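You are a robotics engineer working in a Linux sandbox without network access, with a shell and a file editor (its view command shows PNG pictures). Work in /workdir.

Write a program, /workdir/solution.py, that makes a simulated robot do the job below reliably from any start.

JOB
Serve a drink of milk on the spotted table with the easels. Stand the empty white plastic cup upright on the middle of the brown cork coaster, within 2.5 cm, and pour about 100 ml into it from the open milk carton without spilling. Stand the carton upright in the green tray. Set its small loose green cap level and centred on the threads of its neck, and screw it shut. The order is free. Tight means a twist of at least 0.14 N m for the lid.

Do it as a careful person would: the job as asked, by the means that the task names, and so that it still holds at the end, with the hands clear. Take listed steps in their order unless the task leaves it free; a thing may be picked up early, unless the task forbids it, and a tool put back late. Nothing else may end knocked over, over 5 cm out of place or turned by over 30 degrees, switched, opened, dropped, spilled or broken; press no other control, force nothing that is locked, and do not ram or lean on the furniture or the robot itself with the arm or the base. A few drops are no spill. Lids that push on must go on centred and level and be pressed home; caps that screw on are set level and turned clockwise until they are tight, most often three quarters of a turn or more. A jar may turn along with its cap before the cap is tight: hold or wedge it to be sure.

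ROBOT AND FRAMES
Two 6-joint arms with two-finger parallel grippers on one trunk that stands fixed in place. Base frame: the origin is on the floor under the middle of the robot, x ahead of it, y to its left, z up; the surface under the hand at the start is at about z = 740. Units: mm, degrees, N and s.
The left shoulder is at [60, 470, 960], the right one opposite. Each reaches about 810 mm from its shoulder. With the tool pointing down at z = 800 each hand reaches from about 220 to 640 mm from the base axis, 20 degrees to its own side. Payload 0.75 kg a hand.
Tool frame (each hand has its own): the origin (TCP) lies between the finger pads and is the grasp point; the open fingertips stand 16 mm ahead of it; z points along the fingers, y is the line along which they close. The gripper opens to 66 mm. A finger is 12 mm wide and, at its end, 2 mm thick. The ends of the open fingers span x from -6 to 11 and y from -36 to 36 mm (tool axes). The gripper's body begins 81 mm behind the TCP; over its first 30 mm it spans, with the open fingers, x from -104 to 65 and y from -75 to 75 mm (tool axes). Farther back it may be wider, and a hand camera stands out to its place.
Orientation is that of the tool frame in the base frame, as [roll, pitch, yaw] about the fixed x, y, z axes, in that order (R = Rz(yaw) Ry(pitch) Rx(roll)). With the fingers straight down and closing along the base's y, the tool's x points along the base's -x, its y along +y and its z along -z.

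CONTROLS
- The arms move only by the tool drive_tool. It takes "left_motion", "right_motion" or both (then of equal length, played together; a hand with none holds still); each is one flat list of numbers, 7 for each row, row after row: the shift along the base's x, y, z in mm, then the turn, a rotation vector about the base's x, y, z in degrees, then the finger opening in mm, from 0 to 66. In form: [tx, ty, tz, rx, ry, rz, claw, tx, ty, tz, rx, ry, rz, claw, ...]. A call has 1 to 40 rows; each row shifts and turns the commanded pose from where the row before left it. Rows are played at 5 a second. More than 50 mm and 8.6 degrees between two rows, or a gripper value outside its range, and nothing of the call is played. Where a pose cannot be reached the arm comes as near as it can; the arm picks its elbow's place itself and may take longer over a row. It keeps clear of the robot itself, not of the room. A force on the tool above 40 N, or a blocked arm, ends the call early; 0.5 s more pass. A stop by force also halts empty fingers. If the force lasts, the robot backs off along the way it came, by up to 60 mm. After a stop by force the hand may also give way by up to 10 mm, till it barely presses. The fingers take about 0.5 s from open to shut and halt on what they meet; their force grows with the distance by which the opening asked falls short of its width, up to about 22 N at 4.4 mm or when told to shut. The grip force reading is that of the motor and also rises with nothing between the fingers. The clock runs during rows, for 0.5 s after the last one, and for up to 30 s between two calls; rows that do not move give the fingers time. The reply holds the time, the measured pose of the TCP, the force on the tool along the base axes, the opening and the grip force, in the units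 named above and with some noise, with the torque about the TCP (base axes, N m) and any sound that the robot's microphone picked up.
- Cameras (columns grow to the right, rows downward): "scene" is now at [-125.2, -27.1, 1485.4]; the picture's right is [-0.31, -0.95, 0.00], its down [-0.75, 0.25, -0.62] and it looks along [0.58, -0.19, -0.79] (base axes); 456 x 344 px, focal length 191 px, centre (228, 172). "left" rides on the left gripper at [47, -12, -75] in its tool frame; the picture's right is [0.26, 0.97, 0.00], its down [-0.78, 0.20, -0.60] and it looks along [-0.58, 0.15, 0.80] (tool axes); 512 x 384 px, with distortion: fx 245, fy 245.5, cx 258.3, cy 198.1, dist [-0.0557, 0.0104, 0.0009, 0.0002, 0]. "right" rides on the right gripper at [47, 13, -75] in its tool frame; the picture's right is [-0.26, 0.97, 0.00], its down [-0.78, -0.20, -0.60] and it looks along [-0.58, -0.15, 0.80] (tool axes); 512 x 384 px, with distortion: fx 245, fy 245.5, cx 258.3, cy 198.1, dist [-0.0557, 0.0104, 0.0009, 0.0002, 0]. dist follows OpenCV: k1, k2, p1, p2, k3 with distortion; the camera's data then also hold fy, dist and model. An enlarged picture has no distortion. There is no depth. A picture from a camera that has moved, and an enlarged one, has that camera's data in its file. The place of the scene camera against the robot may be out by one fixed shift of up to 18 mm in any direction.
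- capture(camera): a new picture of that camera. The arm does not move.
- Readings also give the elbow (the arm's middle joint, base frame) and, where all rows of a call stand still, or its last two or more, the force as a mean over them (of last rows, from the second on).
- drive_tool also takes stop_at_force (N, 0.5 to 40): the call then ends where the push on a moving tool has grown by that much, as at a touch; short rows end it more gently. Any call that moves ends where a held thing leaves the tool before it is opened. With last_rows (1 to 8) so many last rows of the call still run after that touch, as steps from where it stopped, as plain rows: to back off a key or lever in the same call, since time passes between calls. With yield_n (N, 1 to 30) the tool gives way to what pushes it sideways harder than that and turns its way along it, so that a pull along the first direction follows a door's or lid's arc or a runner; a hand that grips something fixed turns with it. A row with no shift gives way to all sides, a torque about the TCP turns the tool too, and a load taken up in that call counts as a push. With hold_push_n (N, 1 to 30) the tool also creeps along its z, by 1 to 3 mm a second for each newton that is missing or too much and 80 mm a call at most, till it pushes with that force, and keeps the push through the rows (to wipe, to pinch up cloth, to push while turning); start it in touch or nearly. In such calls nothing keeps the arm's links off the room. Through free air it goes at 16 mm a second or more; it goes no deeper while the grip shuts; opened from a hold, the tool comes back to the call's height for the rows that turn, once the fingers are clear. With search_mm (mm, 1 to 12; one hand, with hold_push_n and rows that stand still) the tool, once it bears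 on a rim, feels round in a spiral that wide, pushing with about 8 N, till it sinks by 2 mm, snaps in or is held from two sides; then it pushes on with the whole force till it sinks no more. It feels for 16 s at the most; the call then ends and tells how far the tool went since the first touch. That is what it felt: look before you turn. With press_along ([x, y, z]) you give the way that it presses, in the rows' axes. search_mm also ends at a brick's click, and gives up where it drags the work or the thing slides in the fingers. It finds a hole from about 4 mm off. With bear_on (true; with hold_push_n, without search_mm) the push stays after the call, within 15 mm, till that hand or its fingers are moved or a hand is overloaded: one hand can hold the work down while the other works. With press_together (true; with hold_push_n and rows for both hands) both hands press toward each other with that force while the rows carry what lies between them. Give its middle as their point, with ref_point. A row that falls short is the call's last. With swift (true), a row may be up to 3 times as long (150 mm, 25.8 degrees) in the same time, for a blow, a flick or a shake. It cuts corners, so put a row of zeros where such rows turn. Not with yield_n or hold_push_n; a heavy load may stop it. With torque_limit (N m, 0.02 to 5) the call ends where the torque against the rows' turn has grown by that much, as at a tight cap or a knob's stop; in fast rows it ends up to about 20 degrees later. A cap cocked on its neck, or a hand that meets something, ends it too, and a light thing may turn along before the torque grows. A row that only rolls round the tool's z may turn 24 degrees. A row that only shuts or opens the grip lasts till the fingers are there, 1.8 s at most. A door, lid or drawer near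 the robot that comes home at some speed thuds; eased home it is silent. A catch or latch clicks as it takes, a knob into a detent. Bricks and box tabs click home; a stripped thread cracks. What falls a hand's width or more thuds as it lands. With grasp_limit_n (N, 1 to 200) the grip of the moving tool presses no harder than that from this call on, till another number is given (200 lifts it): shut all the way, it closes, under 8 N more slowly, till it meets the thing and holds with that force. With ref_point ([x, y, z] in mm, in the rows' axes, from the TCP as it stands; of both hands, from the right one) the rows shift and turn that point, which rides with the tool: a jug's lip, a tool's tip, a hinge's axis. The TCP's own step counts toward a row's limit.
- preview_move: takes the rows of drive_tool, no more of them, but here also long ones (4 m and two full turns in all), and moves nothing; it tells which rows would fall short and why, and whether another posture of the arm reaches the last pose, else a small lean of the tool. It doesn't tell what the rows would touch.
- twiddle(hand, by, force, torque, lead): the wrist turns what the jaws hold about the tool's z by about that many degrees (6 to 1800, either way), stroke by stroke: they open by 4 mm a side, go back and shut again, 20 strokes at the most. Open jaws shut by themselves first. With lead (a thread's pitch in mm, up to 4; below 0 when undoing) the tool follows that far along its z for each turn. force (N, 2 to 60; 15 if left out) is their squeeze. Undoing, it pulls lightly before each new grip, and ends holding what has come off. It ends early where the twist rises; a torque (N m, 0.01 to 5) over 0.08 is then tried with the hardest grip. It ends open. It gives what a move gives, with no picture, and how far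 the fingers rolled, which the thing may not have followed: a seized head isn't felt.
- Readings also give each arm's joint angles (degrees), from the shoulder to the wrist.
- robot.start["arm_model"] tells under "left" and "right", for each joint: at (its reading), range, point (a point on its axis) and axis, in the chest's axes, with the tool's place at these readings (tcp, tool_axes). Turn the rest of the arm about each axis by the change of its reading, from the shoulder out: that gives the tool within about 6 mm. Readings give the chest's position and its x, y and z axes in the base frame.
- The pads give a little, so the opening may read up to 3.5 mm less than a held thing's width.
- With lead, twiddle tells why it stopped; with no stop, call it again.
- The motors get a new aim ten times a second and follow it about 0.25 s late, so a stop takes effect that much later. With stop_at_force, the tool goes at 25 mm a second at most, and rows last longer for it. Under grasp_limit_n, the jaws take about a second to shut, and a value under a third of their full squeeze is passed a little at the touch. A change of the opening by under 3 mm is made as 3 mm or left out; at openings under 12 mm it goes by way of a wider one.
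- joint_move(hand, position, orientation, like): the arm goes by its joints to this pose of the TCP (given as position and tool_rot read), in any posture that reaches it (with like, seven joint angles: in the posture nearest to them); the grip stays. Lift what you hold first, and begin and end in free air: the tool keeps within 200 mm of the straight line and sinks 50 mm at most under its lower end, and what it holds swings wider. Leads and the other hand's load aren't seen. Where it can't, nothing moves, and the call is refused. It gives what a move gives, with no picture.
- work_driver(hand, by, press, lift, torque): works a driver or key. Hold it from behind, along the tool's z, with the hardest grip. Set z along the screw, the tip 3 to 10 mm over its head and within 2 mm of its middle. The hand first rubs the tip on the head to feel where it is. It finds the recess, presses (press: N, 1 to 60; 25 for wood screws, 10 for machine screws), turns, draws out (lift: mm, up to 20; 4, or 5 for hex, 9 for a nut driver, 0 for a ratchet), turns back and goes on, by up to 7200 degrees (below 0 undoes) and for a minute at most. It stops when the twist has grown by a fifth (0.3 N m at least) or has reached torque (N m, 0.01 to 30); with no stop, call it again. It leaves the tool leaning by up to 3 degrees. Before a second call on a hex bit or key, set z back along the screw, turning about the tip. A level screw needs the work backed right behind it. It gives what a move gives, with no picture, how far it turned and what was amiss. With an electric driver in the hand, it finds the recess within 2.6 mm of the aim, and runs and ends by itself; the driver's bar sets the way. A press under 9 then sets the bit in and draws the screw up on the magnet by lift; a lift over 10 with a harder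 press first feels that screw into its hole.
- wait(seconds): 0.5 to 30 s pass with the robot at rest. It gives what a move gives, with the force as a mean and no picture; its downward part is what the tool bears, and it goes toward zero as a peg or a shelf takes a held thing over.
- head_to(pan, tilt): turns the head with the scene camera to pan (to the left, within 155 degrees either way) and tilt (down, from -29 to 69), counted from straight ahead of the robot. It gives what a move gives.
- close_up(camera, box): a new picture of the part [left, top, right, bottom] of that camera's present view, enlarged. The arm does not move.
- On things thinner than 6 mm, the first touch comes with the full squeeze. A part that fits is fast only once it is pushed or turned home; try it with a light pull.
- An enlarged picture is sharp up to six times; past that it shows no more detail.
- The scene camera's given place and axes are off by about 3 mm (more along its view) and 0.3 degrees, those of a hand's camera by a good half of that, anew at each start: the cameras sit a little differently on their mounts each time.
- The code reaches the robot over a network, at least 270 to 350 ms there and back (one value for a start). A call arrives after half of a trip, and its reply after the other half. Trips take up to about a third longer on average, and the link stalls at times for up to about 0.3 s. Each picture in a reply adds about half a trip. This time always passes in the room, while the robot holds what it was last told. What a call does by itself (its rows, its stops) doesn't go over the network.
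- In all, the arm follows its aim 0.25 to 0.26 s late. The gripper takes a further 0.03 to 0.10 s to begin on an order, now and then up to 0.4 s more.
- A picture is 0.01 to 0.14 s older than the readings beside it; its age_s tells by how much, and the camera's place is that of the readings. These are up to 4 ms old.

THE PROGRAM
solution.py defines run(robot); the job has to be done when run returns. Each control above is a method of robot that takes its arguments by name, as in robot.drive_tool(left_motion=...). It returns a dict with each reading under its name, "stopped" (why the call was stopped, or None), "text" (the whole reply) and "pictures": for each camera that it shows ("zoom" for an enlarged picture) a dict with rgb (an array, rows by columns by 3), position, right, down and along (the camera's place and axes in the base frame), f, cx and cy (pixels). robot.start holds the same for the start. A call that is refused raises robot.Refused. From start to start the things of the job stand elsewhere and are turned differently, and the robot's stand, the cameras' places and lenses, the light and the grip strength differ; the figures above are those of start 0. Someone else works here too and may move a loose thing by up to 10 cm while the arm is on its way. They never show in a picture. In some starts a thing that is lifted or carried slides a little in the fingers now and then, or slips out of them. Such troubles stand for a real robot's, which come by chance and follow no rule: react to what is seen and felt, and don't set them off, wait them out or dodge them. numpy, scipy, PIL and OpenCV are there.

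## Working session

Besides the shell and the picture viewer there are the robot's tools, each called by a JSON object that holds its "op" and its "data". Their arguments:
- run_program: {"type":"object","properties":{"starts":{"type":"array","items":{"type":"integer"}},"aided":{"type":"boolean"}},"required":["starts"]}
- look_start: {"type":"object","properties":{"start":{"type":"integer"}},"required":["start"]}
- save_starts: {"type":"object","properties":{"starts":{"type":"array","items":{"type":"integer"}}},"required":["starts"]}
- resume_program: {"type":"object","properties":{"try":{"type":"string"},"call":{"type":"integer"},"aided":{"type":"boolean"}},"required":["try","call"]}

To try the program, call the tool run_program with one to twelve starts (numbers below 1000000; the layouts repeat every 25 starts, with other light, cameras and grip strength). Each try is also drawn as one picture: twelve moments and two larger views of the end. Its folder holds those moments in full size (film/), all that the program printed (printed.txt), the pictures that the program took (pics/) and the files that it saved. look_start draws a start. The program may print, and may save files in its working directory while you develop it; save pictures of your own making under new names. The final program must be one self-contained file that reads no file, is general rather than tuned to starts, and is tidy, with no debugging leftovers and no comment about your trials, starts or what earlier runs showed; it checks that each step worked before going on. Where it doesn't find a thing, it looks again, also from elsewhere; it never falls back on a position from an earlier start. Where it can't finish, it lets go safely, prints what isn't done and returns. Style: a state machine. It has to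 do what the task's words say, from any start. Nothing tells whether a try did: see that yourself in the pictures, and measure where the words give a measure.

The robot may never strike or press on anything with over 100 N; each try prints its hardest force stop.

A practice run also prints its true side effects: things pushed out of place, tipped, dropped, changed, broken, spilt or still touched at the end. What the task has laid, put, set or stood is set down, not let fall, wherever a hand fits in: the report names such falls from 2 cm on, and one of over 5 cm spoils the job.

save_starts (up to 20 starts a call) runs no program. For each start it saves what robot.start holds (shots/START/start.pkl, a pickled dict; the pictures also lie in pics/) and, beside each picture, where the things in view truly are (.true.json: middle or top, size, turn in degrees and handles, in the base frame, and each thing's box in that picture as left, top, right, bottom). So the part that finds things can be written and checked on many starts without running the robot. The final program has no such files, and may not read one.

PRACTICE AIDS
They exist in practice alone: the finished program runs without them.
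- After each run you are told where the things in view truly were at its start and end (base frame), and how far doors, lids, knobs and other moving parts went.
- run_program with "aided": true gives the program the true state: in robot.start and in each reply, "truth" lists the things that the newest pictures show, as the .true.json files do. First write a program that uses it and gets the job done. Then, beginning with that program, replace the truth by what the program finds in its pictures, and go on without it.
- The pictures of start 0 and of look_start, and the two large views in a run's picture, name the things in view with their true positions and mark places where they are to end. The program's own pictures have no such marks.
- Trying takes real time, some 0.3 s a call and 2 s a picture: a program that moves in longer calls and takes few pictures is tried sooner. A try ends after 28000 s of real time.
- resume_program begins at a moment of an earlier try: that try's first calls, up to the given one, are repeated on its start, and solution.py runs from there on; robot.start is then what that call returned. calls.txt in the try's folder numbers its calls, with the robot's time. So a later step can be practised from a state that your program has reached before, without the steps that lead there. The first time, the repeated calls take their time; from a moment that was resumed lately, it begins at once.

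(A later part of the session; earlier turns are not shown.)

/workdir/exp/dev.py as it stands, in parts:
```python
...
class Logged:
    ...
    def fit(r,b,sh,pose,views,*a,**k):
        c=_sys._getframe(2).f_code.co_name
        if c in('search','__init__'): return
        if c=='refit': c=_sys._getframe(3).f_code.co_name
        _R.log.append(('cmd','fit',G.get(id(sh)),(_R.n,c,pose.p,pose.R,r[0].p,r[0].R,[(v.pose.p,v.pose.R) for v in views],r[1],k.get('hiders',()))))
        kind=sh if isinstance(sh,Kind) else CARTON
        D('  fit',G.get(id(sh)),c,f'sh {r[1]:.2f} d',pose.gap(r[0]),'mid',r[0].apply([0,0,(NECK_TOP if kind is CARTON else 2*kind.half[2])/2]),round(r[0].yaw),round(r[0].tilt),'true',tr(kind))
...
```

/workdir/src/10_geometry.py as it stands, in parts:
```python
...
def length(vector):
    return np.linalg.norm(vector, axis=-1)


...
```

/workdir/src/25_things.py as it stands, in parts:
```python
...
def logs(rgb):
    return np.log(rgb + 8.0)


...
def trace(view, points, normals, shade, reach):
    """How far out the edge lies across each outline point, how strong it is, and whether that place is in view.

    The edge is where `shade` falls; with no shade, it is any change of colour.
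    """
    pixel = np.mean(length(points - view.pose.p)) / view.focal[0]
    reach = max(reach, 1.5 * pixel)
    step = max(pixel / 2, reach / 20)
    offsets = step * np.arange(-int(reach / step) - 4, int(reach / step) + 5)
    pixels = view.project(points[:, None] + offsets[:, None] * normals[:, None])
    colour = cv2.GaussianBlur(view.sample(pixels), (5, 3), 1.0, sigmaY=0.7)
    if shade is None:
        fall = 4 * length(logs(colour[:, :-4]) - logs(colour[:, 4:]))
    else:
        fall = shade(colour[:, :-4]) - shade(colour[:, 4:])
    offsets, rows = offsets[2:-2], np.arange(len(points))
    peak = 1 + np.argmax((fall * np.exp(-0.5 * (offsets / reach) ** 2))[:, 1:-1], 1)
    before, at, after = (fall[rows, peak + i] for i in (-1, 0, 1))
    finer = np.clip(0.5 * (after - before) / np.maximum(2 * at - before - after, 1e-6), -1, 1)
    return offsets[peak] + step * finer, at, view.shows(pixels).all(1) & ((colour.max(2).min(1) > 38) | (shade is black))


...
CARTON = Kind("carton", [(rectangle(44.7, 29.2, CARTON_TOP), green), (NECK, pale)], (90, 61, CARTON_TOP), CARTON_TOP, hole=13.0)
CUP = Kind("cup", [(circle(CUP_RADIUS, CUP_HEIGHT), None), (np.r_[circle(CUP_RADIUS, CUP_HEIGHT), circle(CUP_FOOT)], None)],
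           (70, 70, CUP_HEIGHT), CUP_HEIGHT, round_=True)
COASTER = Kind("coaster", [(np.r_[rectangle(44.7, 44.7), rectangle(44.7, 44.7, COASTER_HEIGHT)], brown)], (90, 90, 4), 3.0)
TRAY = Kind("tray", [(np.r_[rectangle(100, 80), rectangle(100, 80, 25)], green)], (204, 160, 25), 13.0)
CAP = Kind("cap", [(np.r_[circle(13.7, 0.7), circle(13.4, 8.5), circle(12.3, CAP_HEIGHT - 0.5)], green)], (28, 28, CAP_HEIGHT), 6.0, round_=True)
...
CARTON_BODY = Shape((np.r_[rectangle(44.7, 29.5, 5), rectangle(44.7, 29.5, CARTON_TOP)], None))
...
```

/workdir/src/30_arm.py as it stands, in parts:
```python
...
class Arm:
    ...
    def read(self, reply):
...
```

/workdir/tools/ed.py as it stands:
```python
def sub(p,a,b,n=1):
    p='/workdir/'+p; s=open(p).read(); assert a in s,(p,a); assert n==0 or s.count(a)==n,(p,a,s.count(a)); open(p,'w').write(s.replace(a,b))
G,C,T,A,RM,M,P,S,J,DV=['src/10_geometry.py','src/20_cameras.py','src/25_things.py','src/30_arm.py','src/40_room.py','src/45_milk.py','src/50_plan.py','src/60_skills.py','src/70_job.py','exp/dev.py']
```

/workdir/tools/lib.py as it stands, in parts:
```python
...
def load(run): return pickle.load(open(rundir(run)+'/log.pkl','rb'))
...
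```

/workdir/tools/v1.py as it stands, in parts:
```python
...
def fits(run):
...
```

View /workdir/view/a.png

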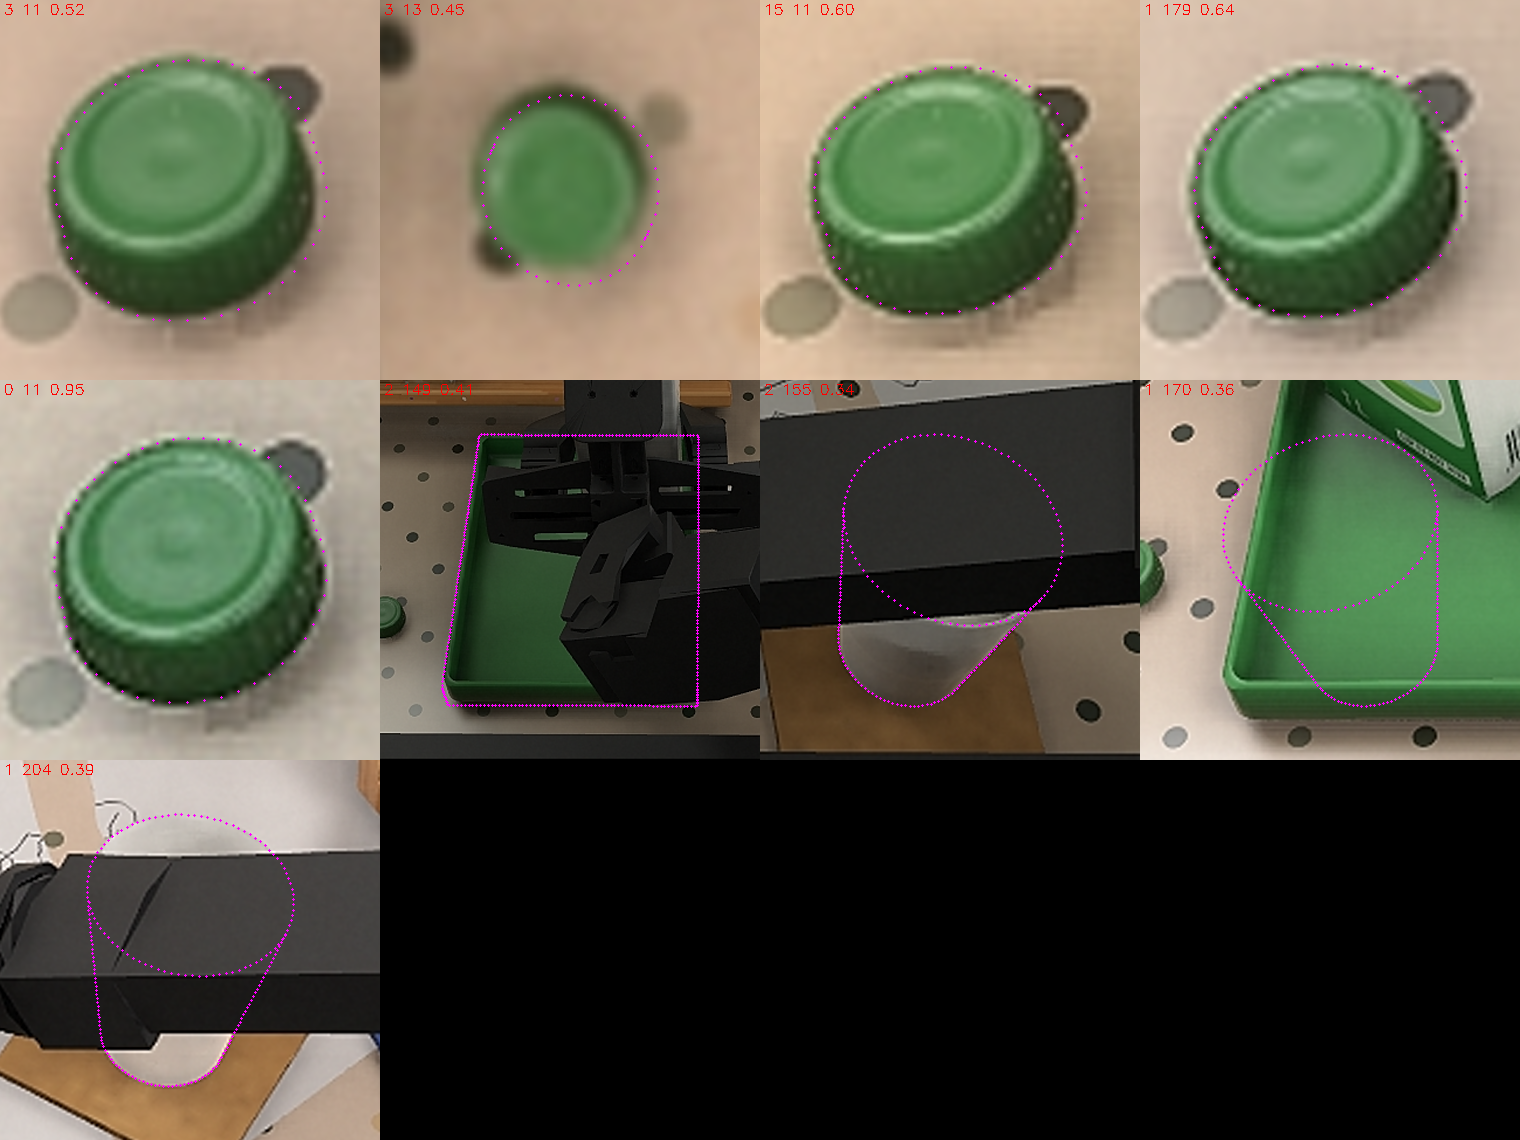

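```bash
cd /workdir && cp -r src /tmp/src_bak_1200 && cat > tools/v2.py <<'EOF'
exec(open('/workdir/tools/v1.py').read().rsplit("if __name__",1)[0])
NAMES=dict(CARTON='long life milk carton',CARTON_BODY='long life milk carton',CUP='plastic cup',COASTER='cork coaster back',TRAY='finished work tray',CAP='lid')
def truths(run):
    L=pickle.load(open(f'/workdir/runs/{run}/log.pkl','rb')); T={}; out=[]
    for e in L:
        r=e[1] if e[0]=='start' else None if e[0]=='cmd' else e[3]
        if r is not None:
            for t in r.get('truth',[]): T[t['name']]=t
            out.append(dict(T))
    return out
import os
runs=sys.argv[1:] or [os.path.basename(d) for p in('020','022','023','024') for d in sorted(glob.glob(f'/workdir/runs/{p}*'))]
res={}; R=[]
for run in runs:
    try: F=fits(run)
    except Exception as e: continue
    TT=truths(run); rows=[]
    if 'start0' in run and not run.startswith('023'): continue
    for f in F:
        if f['caller'] not in('confirm','aim') or f['n']>160: continue
        t=TT[f['n']].get(NAMES[f['kind']])
        if not t or length(f['start'].p[:2]-t['centre'][:2])>25: continue
        sh=eval(f['kind'])
        if f['caller']=='aim': p,s=sh.fit(f['start'],f['views'],(5,5,2*('CARTON' in f['kind']),0,0,2*('CARTON' in f['kind'])),(9,6,4,2.5,1.5,1.5))[:2]
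        else: p,s=sh.fit(f['start'],f['views'],hiders=f['hiders'])[:2]
        rows.append((f['kind']+':'+f['caller'],s,f['share'],p.p[:2]-t['centre'][:2],f['end'].p[:2]-t['centre'][:2],p.p[2]-f['end'].p[2],run,f['n']))
    o1=np.median([r[3] for r in rows],0); o0=np.median([r[4] for r in rows],0)
    for r in rows: res.setdefault(r[0],[]).append((r[1],r[2],length(r[3]-o1),length(r[4]-o0),r[5]))
for k,v in sorted(res.items()):
    v=np.array(v); print(f'{k:22s} n {len(v):3d} share new {np.percentile(v[:,0],[0,10,50])} old {np.percentile(v[:,1],[0,10,50])} err new {np.percentile(v[:,2],[50,90])} old {np.percentile(v[:,3],[50,90])} dz {v[:,4].mean():.1f}')
EOF
python3 - <<'EOF'
exec(open('/workdir/tools/ed.py').read())
sub(T,'''    The edge is where `shade` falls; with no shade, it is any change of colour.
''','''    The edge is the steepest change of colour near to where `shade` falls; with no shade, anywhere.
''')
sub(T,'''    if shade is None:
        fall = 4 * length(logs(colour[:, :-4]) - logs(colour[:, 4:]))
    else:
        fall = shade(colour[:, :-4]) - shade(colour[:, 4:])
    offsets, rows = offsets[2:-2], np.arange(len(points))
    peak = 1 + np.argmax((fall * np.exp(-0.5 * (offsets / reach) ** 2))[:, 1:-1], 1)
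    before, at, after = (fall[rows, peak + i] for i in (-1, 0, 1))
    finer = np.clip(0.5 * (after - before) / np.maximum(2 * at - before - after, 1e-6), -1, 1)
    return offsets[peak] + step * finer, at, view''','''    steep = strength = length(colour[:, :-4] - colour[:, 4:]) / 45
    if shade is not None:
        strength = ndimage.maximum_filter1d(shade(colour[:, :-4]) - shade(colour[:, 4:]), 7, axis=1)
        steep = steep * np.maximum(strength, 0)
    offsets, rows = offsets[2:-2], np.arange(len(points))
    peak = 1 + np.argmax((steep * np.exp(-0.5 * (offsets / reach) ** 2))[:, 1:-1], 1)
    before, at, after = (steep[rows, peak + i] for i in (-1, 0, 1))
    finer = np.clip(0.5 * (after - before) / np.maximum(2 * at - before - after, 1e-6), -1, 1)
    return offsets[peak] + step * finer, strength[rows, peak], view''')
EOF
python3 tools/v2.py
```

```text
CAP:aim                n   2 share new [1. 1. 1.] old [0.73 0.73 0.75] err new [0.78 0.79] old [1.21 1.21] dz 0.0
CAP:confirm            n  38 share new [0.89 0.94 0.97] old [0.45 0.6  0.67] err new [0.47 1.41] old [0.25 1.26] dz 0.0
CARTON:aim             n  12 share new [0.67 0.68 0.84] old [0.66 0.71 0.9 ] err new [1.13 1.83] old [1.06 1.94] dz 0.3
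CARTON:confirm         n  17 share new [0.39 0.86 0.92] old [0.38 0.89 0.95] err new [0.58 1.47] old [0.48 1.4 ] dz 0.0
CARTON_BODY:aim        n  12 share new [0.75 0.76 0.85] old [0.74 0.75 0.83] err new [1.85 4.41] old [1.94 4.46] dz 0.3
COASTER:confirm        n  25 share new [0.43 0.66 0.83] old [0.42 0.62 0.91] err new [0.84 1.35] old [0.51 1.44] dz 0.0
CUP:aim                n   8 share new [0.54 0.56 0.69] old [0.55 0.57 0.66] err new [0.45 1.07] old [0.53 1.55] dz 0.0
CUP:confirm            n  33 share new [0.34 0.71 0.89] old [0.34 0.71 0.9 ] err new [1.01 3.17] old [1.05 3.04] dz -0.0
TRAY:confirm           n  49 share new [0.41 0.48 0.67] old [0.41 0.45 0.51] err new [1.79 3.  ] old [2.47 3.09] dz -0.0
```

```bash
cd /workdir && wc -l src/*.py && cat src/10_geometry.py src/20_cameras.py
```

```text
  134 src/10_geometry.py
  189 src/20_cameras.py
  218 src/25_things.py
  292 src/30_arm.py
  129 src/40_room.py
   48 src/45_milk.py
  207 src/50_plan.py
  195 src/60_skills.py
  304 src/70_job.py
 1716 total
"""Serves a drink of milk: cup onto the coaster, 100 ml poured, carton into the tray, cap screwed on.

Units are mm, degrees and s. All places are kept in one table frame, which is tied to the
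spots of the tablecloth: every picture that shows spots gives its camera's true pose, and
so corrects the arms' readings.
"""
import copy
from collections import Counter, namedtuple
from itertools import islice, product

import cv2
import numpy as np
from scipy import ndimage
from scipy.optimize import least_squares
from scipy.spatial.transform import Rotation

TABLE = 740.0
UP = np.array([0.0, 0.0, 1.0])


class Trouble(Exception):
    """A step did not work; it may be tried again."""


class Stopped(Trouble):
    """The robot ended a move early."""


# ---------------------------------------------------------------- geometry

def turn(vector):
    return Rotation.from_rotvec(np.radians(vector)).as_matrix()


def turn_of(matrix):
    return np.degrees(Rotation.from_matrix(matrix).as_rotvec())


def about_z(angle):
    c, s = np.cos(np.radians(angle)), np.sin(np.radians(angle))
    return np.array([[c, -s, 0.0], [s, c, 0.0], [0.0, 0.0, 1.0]])


def about_y(angle):
    c, s = np.cos(np.radians(angle)), np.sin(np.radians(angle))
    return np.array([[c, 0.0, s], [0.0, 1.0, 0.0], [-s, 0.0, c]])


def wrap(angle, period=360.0):
    return (angle + period / 2) % period - period / 2


def length(vector):
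    return np.linalg.norm(vector, axis=-1)


def unit(vector):
    return vector / length(vector)[..., None]


def heading_of(vector):
    return np.degrees(np.arctan2(vector[1], vector[0]))


def circle(radius, z=0.0, count=48):
    angles = np.arange(count) * 2 * np.pi / count
    return np.c_[radius * np.cos(angles), radius * np.sin(angles), np.full(count, z)]


def rectangle(half_x, half_y, z=0.0):
    return np.array([[half_x, half_y, z], [-half_x, half_y, z], [-half_x, -half_y, z], [half_x, -half_y, z]])


class Pose:
    """A place and an orientation; `a @ b` chains poses, `a.apply(x)` maps points."""

    def __init__(self, p=(0.0, 0.0, 0.0), R=np.eye(3)):
        self.p, self.R = np.array(p, float), np.array(R, float)

    def __matmul__(self, other):
        return Pose(self.apply(other.p), self.R @ other.R)

    def apply(self, points):
        return np.asarray(points, float) @ self.R.T + self.p

    def local(self, points):
        return (np.asarray(points, float) - self.p) @ self.R

    def inverse(self):
        return Pose(-self.p @ self.R, self.R.T)

    def shifted(self, shift):
        return Pose(self.p + shift, self.R)

    def ahead(self, distance):
        return self.shifted(distance * self.R[:, 2])

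    def turned(self, vector, centre=None):
        centre = self.p if centre is None else centre
        R = turn(vector)
        return Pose(centre + R @ (self.p - centre), R @ self.R)

    def towards(self, other, part):
        return Pose(self.p + part * (other.p - self.p), turn(part * turn_of(other.R @ self.R.T)) @ self.R)

    def gap(self, other):
        """Shift and turn that lead to the other pose."""
        return np.r_[other.p - self.p, turn_of(other.R @ self.R.T)]

    def at_height(self, z):
        return Pose((*self.p[:2], z), self.R)

    def upright(self):
        """The same place, with the z axis stood up by the shortest turn."""
        axis = np.cross(self.R[:, 2], UP)
        return self.turned(axis * self.tilt / max(length(axis), 1e-9))

    @property
    def yaw(self):
        return heading_of(self.R[:, 0])

    @property
    def tilt(self):
        return np.degrees(np.arccos(np.clip(self.R[2, 2], -1, 1)))


def standing(x, y, z, yaw=0.0):
    return Pose((x, y, z), about_z(yaw))


def aimed(point, heading, pitch, flipped=False):
    """Tool pose pointing along `heading`, `pitch` below the level; flipped has the camera on top."""
    return Pose(point, about_z(heading) @ about_y(90 + pitch) @ about_z(180 * flipped))


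# ---------------------------------------------------------------- cameras and the cloth

class View:
    """A picture with its camera model."""

    def __init__(self, picture):
        self.rgb = np.ascontiguousarray(picture["rgb"], np.uint8)
        u, _, v = np.linalg.svd(np.array([picture["right"], picture["down"], picture["along"]], float).T)
        self.pose = Pose(picture["position"], u @ v)
        self.focal = np.array([picture["f"], picture.get("fy", picture["f"])], float)
        self.centre = np.array([picture["cx"], picture["cy"]], float) - 0.5
        self.dist = np.array(picture["dist"], float) if "dist" in picture else None
        self.size = np.array(self.rgb.shape[1::-1])

    def placed(self, pose):
        view = copy.copy(self)
        view.pose = pose
        return view

    def project(self, points):
        d = self.pose.local(points)
        depth = np.maximum(d[..., 2], 1e-3)
        x, y = d[..., 0] / depth, d[..., 1] / depth
        if self.dist is not None:
            k1, k2, p1, p2, k3 = self.dist
            r2 = np.minimum(x * x + y * y, 3.0)
            gain = 1 + r2 * (k1 + r2 * (k2 + r2 * k3))
            skew_x, skew_y = np.clip(x, -2, 2), np.clip(y, -2, 2)
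            x, y = (x * gain + 2 * p1 * skew_x * skew_y + p2 * (r2 + 2 * skew_x ** 2),
                    y * gain + 2 * p2 * skew_x * skew_y + p1 * (r2 + 2 * skew_y ** 2))
        return np.clip(np.stack([x, y], -1) * self.focal + self.centre, -2e4, 2e4)

    def rays(self, pixels):
        flat = (np.asarray(pixels, float) - self.centre) / self.focal
        if self.dist is not None:
            flat = cv2.undistortPoints(flat.reshape(-1, 1, 2), np.eye(3), self.dist).reshape(flat.shape)
        return unit(np.concatenate([flat, np.ones(flat.shape[:-1] + (1,))], -1) @ self.pose.R.T)

    def on_level(self, pixels, z):
        rays = self.rays(pixels)
        return self.pose.p + rays * ((z - self.pose.p[2]) / rays[..., 2])[..., None]

    def shows(self, pixels, margin=1):
        return np.all((pixels >= margin) & (pixels <= self.size - 1 - margin), -1)

    def box(self, point, radius):
        """The part of the picture, in its own shape, that holds a ball round the point."""
        depth = max(self.pose.local(point)[2], radius)
        half = self.size / 2 * np.clip(2 * radius * self.focal[0] / depth / self.size[1], 1 / 6, 1)
        middle = np.clip(self.project(point), half, self.size - half)
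        return [int(round(x)) for x in (*(middle - half), *(middle + half))]

    def sample(self, pixels):
        grid = np.asarray(pixels, np.float32)
        return cv2.remap(self.rgb.astype(np.float32), grid[..., 0], grid[..., 1], cv2.INTER_LINEAR,
                         borderMode=cv2.BORDER_REPLICATE)

    def from_above(self, low, high, z, step):
        """The level z as a map: colours, the points they belong to, and where the picture covers it."""
        x, y = np.meshgrid(np.arange(low[0], high[0], step), np.arange(low[1], high[1], step), indexing="ij")
        points = np.stack([x, y, np.full(x.shape, float(z))], -1)
        pixels = self.project(points)
        return self.sample(pixels), points, self.shows(pixels)


def disc(radius):
    return cv2.getStructuringElement(cv2.MORPH_ELLIPSE, (2 * radius + 1, 2 * radius + 1))


class Cloth:
    """The tablecloth's lattice of spots. The spots' differing shades tell one from the other."""

    CELL = 43.7 * np.array([[0.0, 1.0], [0.6, 0.5]])
    INDEX = np.linalg.inv(CELL)

    def __init__(self):
        self.origin = None
        self.known = []

    @staticmethod
    def spots(view):
        """Rays to the spots in a picture."""
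        step = 1.25
        colour, points, covered = view.from_above((100, -800), (900, 800), TABLE, step)
        colour = cv2.GaussianBlur(colour, (0, 0), 0.8)
        red = colour[..., 0]
        dark = 1 - red / np.maximum(cv2.morphologyEx(red, cv2.MORPH_CLOSE, disc(7)), 1)
        _, _, stats, centres = cv2.connectedComponentsWithStats(((dark > 0.15) & covered).astype(np.uint8))
        rows, cols = np.mgrid[-9:10, -9:10]
        radius = np.hypot(rows, cols)
        ring, core = (radius > 6.5) & (radius < 9), radius < 6.5
        found = []
        for stat, centre in zip(stats[1:], centres[1:]):
            col, row = np.round(centre).astype(int)
            patch = np.s_[row - 9:row + 10, col - 9:col + 10]
            if not 12 < stat[4] < 130 or max(stat[2:4]) > 17 or min(row, col) < 9:
                continue
            if covered[patch].shape != ring.shape or not covered[patch][ring].all():
                continue
            around = colour[patch][ring]
            r, g, b = around.mean(0)
            if around[:, 0].min() < 0.72 * r or r < 55 or b < 0.6 * r or g > 1.1 * r:
                continue
            depth = dark[patch] * core
            weight = np.maximum(depth - 0.4 * depth.max(), 0)
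            found.append(points[row, col] + step * np.array([(weight * rows).sum(), (weight * cols).sum(), 0]) / weight.sum())
        return unit(np.reshape(found, (-1, 3)) - view.pose.p)

    @classmethod
    def nearest(cls, points):
        """Indices of the lattice nodes nearest to points."""
        corners = np.floor(points @ cls.INDEX)[:, None] + np.array([[0, 0], [0, 1], [1, 0], [1, 1]])
        best = np.argmin(length(corners @ cls.CELL - points[:, None]), 1)
        return corners[np.arange(len(points)), best]

    @classmethod
    def fit(cls, rays, height, doubt):
        """Turn, place (up to a lattice step) and height of a camera, and how well they are known."""
        def ground(x):
            d = rays @ turn(x[3:]).T
            return x[:2] - d[:, :2] / d[:, 2:] * x[2]

        angles = np.linspace(-doubt, doubt, 2 * int(max(doubt, 2.5) + 0.5) + 1)
        turns = np.stack(np.meshgrid(angles, angles, angles), -1).reshape(-1, 3)
        d = np.einsum("nij,kj->nki", turn(turns), rays)
        phase = -d[..., :2] / d[..., 2:] @ (2 * np.pi * np.c_[cls.INDEX, cls.INDEX.sum(1)])
        guesses = []
        for h in height + height * np.linspace(-0.036, 0.036, 7):
            waves = np.exp(1j * (phase * h).astype(np.float32)).sum(1)
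            strength = np.abs(waves).sum(1)
            for i in np.argsort(-strength)[:2]:
                guesses.append((strength[i], np.r_[-np.angle(waves[i, :2]) / (2 * np.pi) @ cls.CELL, h, turns[i]]))
        best = None
        for _, x in sorted(guesses, key=lambda guess: -guess[0])[:4]:
            for scale in (3.0, 1.5, 0.7, 0.4):
                nodes = cls.nearest(ground(x))
                result = least_squares(lambda x: (ground(x) - nodes @ cls.CELL).ravel(), x,
                                       loss="cauchy", f_scale=scale, max_nfev=15)
                x = result.x
            miss = length(result.fun.reshape(-1, 2))
            score = np.exp(-miss ** 2 / 2).sum()
            if best is None or score > best[0]:
                spread = 0.2 * np.linalg.inv(result.jac.T @ result.jac + 1e-6 * np.eye(6))
                best = score, x, spread, np.sum(miss < 1.2)
        return best[1:]

    def shades(self, view):
        """Brightness of each spot against the cloth round it; nan where it is hidden."""
        nodes = self.origin + np.mgrid[-35:20, 0:36].reshape(2, -1).T @ self.CELL
        pixels = view.project(np.c_[nodes, np.full(len(nodes), TABLE)][:, None] + np.r_[[[0, 0, 0]], circle(10, 0, 8)])
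        red = view.sample(pixels)[..., 0]
        around = red[:, 1:].mean(1)
        plain = view.shows(pixels).all(1) & (red[:, 1:].min(1) > 0.8 * around) & (around > 70)
        return np.where(plain, red[:, 0] / np.maximum(around, 1), np.nan)

    def likeness(self, views, camera):
        total = 0.0
        for seen in (self.shades(view.placed(camera)) for view in views):
            for known in self.known:
                both = np.isfinite(seen + known)
                if both.sum() > 10:
                    total += np.corrcoef(seen[both], known[both])[0, 1] * both.sum() / 10
        return total

    def locate(self, views, doubt, reach):
        """True pose and covariance of the camera that took the views, or None if the spots don't tell.

        The views' own pose may be out by `doubt` degrees and by `reach` mm. The first camera fixes the frame.
        """
        guess = views[0].pose
        rays = np.concatenate([self.spots(view) for view in views])
        if len(rays) < 10:
            return None
        x, spread, agreeing = self.fit(rays, guess.p[2] - TABLE, doubt)
        if agreeing < max(10, 0.35 * len(rays)) or length(x[3:]) > 2 * doubt + 1:
            return None
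        R = turn(x[3:]) @ guess.R
        if self.origin is None:
            self.origin = guess.p[:2] - x[:2]
            self.known = [self.shades(view.placed(Pose((*guess.p[:2], TABLE + x[2]), R))) for view in views]
        steps = self.nearest((guess.p[:2] - self.origin - x[:2])[None]) + np.mgrid[-2:3, -2:3].reshape(2, -1).T
        cameras = [Pose((*place, TABLE + x[2]), R) for place in self.origin + x[:2] + steps @ self.CELL
                   if length(place - guess.p[:2]) < reach]
        if len(cameras) > 1:
            scores = [self.likeness(views, camera) - (2 * length((camera.p - guess.p)[:2]) / reach) ** 2 / 2 for camera in cameras]
            second, best = np.argsort(scores)[-2:]
            cameras = [cameras[best]] if scores[best] - scores[second] > 1.5 else []
        return (cameras[0], spread) if cameras else None
```

```bash
cd /workdir && cat src/25_things.py
```

```text
# ---------------------------------------------------------------- finding things

def logs(rgb):
    return np.log(rgb + 8.0)


def green(rgb):
    light = logs(rgb)
    return np.clip((light[..., 1] - np.maximum(light[..., 0], light[..., 2])) / 0.3, 0, 1)


def pale(rgb):
    return 1 - green(rgb)


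def brown(rgb):
    light = logs(rgb)
    return np.clip((light[..., 0] - light[..., 2] - 0.38) / 0.3, 0, 1) * (rgb[..., 0] > rgb[..., 1])


def black(rgb):
    return -rgb.max(-1) / 150


def silhouette(corners, view, pose):
    """Points along the outline of a convex body, in its own frame, and the outward normals across the sight lines."""
    hull = cv2.convexHull(view.project(pose.apply(corners)).astype(np.float32), returnPoints=False)[:, 0]
    points, tangents = [], []
    for start, end in zip(corners[hull], corners[np.roll(hull, -1)]):
        count = int(length(end - start) / 2.5) + 1
        points.append(start + (np.arange(count) + 0.5)[:, None] / count * (end - start))
        tangents.append(np.tile(end - start, (count, 1)))
    points = np.concatenate(points)
    return points, unit(np.cross(np.concatenate(tangents) @ pose.R.T, pose.apply(points) - view.pose.p))


def trace(view, points, normals, shade, reach):
    """How far out the edge lies across each outline point, how strong it is, and whether that place is in view.

    The edge is the steepest change of colour near to where `shade` falls; with no shade, anywhere.
    """
    pixel = np.mean(length(points - view.pose.p)) / view.focal[0]
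    reach = max(reach, 1.5 * pixel)
    step = max(pixel / 2, reach / 20)
    offsets = step * np.arange(-int(reach / step) - 4, int(reach / step) + 5)
    pixels = view.project(points[:, None] + offsets[:, None] * normals[:, None])
    colour = cv2.GaussianBlur(view.sample(pixels), (5, 3), 1.0, sigmaY=0.7)
    steep = strength = length(colour[:, :-4] - colour[:, 4:]) / 45
    if shade is not None:
        strength = ndimage.maximum_filter1d(shade(colour[:, :-4]) - shade(colour[:, 4:]), 7, axis=1)
        steep = steep * np.maximum(strength, 0)
    offsets, rows = offsets[2:-2], np.arange(len(points))
    peak = 1 + np.argmax((steep * np.exp(-0.5 * (offsets / reach) ** 2))[:, 1:-1], 1)
    before, at, after = (steep[rows, peak + i] for i in (-1, 0, 1))
    finer = np.clip(0.5 * (after - before) / np.maximum(2 * at - before - after, 1e-6), -1, 1)
    return offsets[peak] + step * finer, strength[rows, peak], view.shows(pixels).all(1) & ((colour.max(2).min(1) > 38) | (shade is black))


def hidden(view, points, hiders):
    """Which points lie behind any of the convex bodies that are given by their corners."""
    pixels = view.project(points)
    behind = np.zeros(pixels.shape[:-1], bool)
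    for corners in hiders:
        hull = cv2.convexHull(view.project(corners).astype(np.float32))[:, 0]
        edges = np.roll(hull, -1, 0) - hull
        inward = np.c_[-edges[:, 1], edges[:, 0]]
        behind |= np.all(pixels @ inward.T > np.sum(hull * inward, 1), -1)
    return behind


def plan_view(views, z, hiders=(), step=2.0):
    """The work area at one level, seen from above: colours, their points, and where anything is known."""
    maps = [view.from_above((160, -520), (760, 520), z, step) for view in views]
    colour, points, known = np.zeros_like(maps[0][0]), maps[0][1], np.zeros_like(maps[0][2])
    for view, (part, _, covered) in zip(views, maps):
        covered = covered & ~hidden(view, points, hiders) & ((part.max(-1) > 75) | (green(part) > 0.5) | ~known)
        colour[covered] = part[covered]
        known |= covered
    return colour, points, known & ((colour.max(-1) > 75) | (green(colour) > 0.5))


class Shape:
    """A thing's convex parts, each with the shade that tells it from what lies round it."""

    def __init__(self, *parts):
        self.parts = parts

    def fit(self, pose, views, doubt=(5, 5, 0, 0, 0, 5), reaches=(6, 4, 2.5, 1.5, 1.5), hiders=()):
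        """The pose at which the outlines lie on the pictures' edges, and the share of them that does.

        `doubt` tells how far the given pose may be out, along and about its own axes.
        """
        start, share = pose, 0.0
        axes = np.kron(np.eye(2), pose.R)
        stiffness = axes @ np.diag(1 / np.maximum(np.array(doubt, float), 1e-3) ** 2) @ axes.T
        for reach in reaches:
            rows, misses, grains, total, visible = [], [], [], 0, 0
            for view in views:
                for corners, shade in self.parts:
                    points, normals = silhouette(corners, view, pose)
                    points = pose.apply(points)
                    miss, strength, shown = trace(view, points, normals, shade, reach)
                    shown &= ~hidden(view, points, hiders)
                    good = shown & (strength > 0.15)
                    rows.append(np.c_[normals, np.radians(np.cross(points - pose.p, normals))][good])
                    misses.append(miss[good])
                    grains.append(np.maximum(length(points[good] - view.pose.p) / view.focal[0], 1.0))
                    total, visible = total + len(points), visible + shown.sum()
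            rows, misses, grains = map(np.concatenate, (rows, misses, grains))
            change = np.zeros(6)
            for _ in range(6):
                weights = 1 / (1 + ((misses - rows @ change) / (0.35 * reach * grains)) ** 2) ** 2
                change = np.linalg.solve(rows.T * weights @ rows + stiffness,
                                         rows.T * weights @ misses + stiffness @ pose.gap(start))
            pose = pose.shifted(change[:3]).turned(change[3:])
            share = np.sum(np.abs(misses - rows @ change) < 0.8 * grains) / max(visible, 0.7 * total)
        return pose, share

    def refit(self, pose, views, doubt, enough, hiders=()):
        """Fits a held thing, which may have slid down in the fingers."""
        fits = []
        for slide in (0, 6, 12, 20):
            fits.append(self.fit(pose.shifted(-slide * UP), views, doubt, hiders=hiders))
            if fits[-1][1] > enough:
                break
        return max(fits, key=lambda fit: fit[1])


class Kind(Shape):
    """A thing that stands on the table: its outlines, its box, and its look from above at one level."""

    def __init__(self, name, parts, size, level, round_=False, hole=0.0):
        super().__init__(*parts)
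        self.name, self.level, self.round, self.hole = name, level, round_, hole
        self.half = np.array(size, float) / 2

    def corners(self, pose, margin=0.0):
        half_x, half_y, half_z = self.half + margin
        if self.round:
            return pose.apply(np.r_[circle(half_x, 2 * half_z - margin, 16), circle(0.7 * half_x, 0, 16)])
        return pose.apply(np.r_[rectangle(half_x, half_y), rectangle(half_x, half_y, 2 * half_z - margin)])

    def scores(self, colour, known, yaw):
        """How well the plan view, at each place, has the thing's colour inside its outline and not outside."""
        reach = int(length(self.half[:2]) / 2) + 8
        x, y = np.moveaxis(2.0 * np.moveaxis(np.mgrid[-reach:reach + 1, -reach:reach + 1], 0, -1) @ about_z(yaw)[:2, :2], -1, 0)
        radius = np.hypot(x, y)
        out = radius - self.half[0] if self.round else np.maximum(abs(x) - self.half[0], abs(y) - self.half[1])
        shade = self.parts[0][1]
        if shade is None:
            return rim_scores(colour, known, abs(out) < 1.5, np.arctan2(y, x))
        zones = [((out < -1) & (radius >= 1.4 * self.hole), 1.0), ((out > 3) & (out < 13), -1.0), (radius < self.hole, -0.6)]
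        zones = [(zone, weight) for zone, weight in zones if zone.any()]
        kernel = sum(weight * zone / zone.sum() for zone, weight in zones) / sum(abs(weight) for _, weight in zones)
        return cv2.filter2D((2 * shade(colour) - 1) * known, -1, kernel, borderType=cv2.BORDER_CONSTANT)

    def search(self, views, hiders=(), base=TABLE):
        """The best fitting pose anywhere in the views and the share of its outline that is seen, or None."""
        colour, points, known = plan_view(views, base + self.level, hiders)
        yaws = [0] if self.round else np.arange(0, 180, 7.5)
        scores = np.array([self.scores(colour, known, yaw) for yaw in yaws])
        best, found = scores.max(0), []
        for _ in range(3):
            row, col = np.unravel_index(np.argmax(best), best.shape)
            if best[row, col] < 0.3:
                break
            guess = standing(*points[row, col, :2], base, yaws[np.argmax(scores[:, row, col])])
            showing = [view for view in views if view.shows(view.project(points[row, col]), -30)]
            pose, share = self.fit(guess, showing, hiders=hiders)
            found.append((best[row, col] + share, pose, share))
            best[max(row - 15, 0):row + 16, max(col - 15, 0):col + 16] = 0
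        return max(found, key=lambda option: option[0])[1:] if found else None


def rim_scores(colour, known, ring, angles):
    """How well the plan view's edges, at each place, run along a ring."""
    light = cv2.GaussianBlur(logs(colour), (0, 0), 0.7)
    slope = cv2.Sobel(light, -1, 0, 1) + 1j * cv2.Sobel(light, -1, 1, 0)
    edge = (slope ** 2).sum(-1) / ((abs(slope) ** 2).sum(-1) + 0.02) * cv2.erode(known.astype(np.uint8), disc(2))
    return sum(cv2.filter2D(part, -1, ring * wave(2 * angles) / ring.sum(), borderType=cv2.BORDER_CONSTANT)
               for part, wave in ((edge.real.astype(np.float32), np.cos), (edge.imag.astype(np.float32), np.sin)))


CARTON_TOP, NECK_TOP, NECK_RADIUS, LIP_RADIUS = 192.0, 203.5, 10.7, 9.25
CUP_HEIGHT, CUP_RADIUS, CUP_FOOT = 83.0, 35.0, 22.8
CAP_HEIGHT, TRAY_FLOOR, COASTER_HEIGHT = 11.0, 4.0, 4.0

NECK = np.r_[circle(16.2, CARTON_TOP + 0.8), circle(NECK_RADIUS, NECK_TOP)]
CARTON = Kind("carton", [(rectangle(44.7, 29.2, CARTON_TOP), green), (NECK, pale)], (90, 61, CARTON_TOP), CARTON_TOP, hole=13.0)
CUP = Kind("cup", [(circle(CUP_RADIUS, CUP_HEIGHT), None), (np.r_[circle(CUP_RADIUS, CUP_HEIGHT), circle(CUP_FOOT)], None)],
           (70, 70, CUP_HEIGHT), CUP_HEIGHT, round_=True)
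COASTER = Kind("coaster", [(np.r_[rectangle(44.7, 44.7), rectangle(44.7, 44.7, COASTER_HEIGHT)], brown)], (90, 90, 4), 3.0)
TRAY = Kind("tray", [(np.r_[rectangle(100, 80), rectangle(100, 80, 25)], green)], (204, 160, 25), 13.0)
CAP = Kind("cap", [(np.r_[circle(13.7, 0.7), circle(13.4, 8.5), circle(12.3, CAP_HEIGHT - 0.5)], green)], (28, 28, CAP_HEIGHT), 6.0, round_=True)
KINDS = CARTON, CUP, TRAY, COASTER, CAP
CARTON_BODY = Shape((np.r_[rectangle(44.7, 29.5, 5), rectangle(44.7, 29.5, CARTON_TOP)], None))
FINGERS = Shape(*[(np.array([[-1.7, 33.1, 16], [8.7, 33.1, 16], [11.5, 46.5, -4], [-8.5, 34.9, -4]]) * (1, side, 1), black)
                  for side in (1, -1)])


def find_easels(views, hiders=()):
    """The front and the two ends of each easel's ledge, as (x, least y, most y)."""
    colour, points, known = plan_view(views, TABLE + 35, hiders)
    wood = ((brown(colour) > 0.4) & known).astype(np.uint8)
    wood = cv2.morphologyEx(wood, cv2.MORPH_CLOSE, np.ones((1, 5), np.uint8))
    bars = cv2.morphologyEx(wood, cv2.MORPH_OPEN, np.ones((3, 70), np.uint8))
    count, labels = cv2.connectedComponents(bars)
    ledges = []
    for label in range(1, count):
        front = np.argmax((labels == label).any(1))
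        band = (labels[front:front + 12] == label).any(0)
        runs, _ = ndimage.label(band | ~known[front:front + 12].any(0))
        ends = points[front, np.isin(runs, runs[band]), 1][[0, -1]]
        ledges.append((points[front, 0, 0], *ends))
    return [(x, low, high) for x, low, high in ledges
            if not any(other[0] < x and other[1] < (low + high) / 2 < other[2] for other in ledges)]
```

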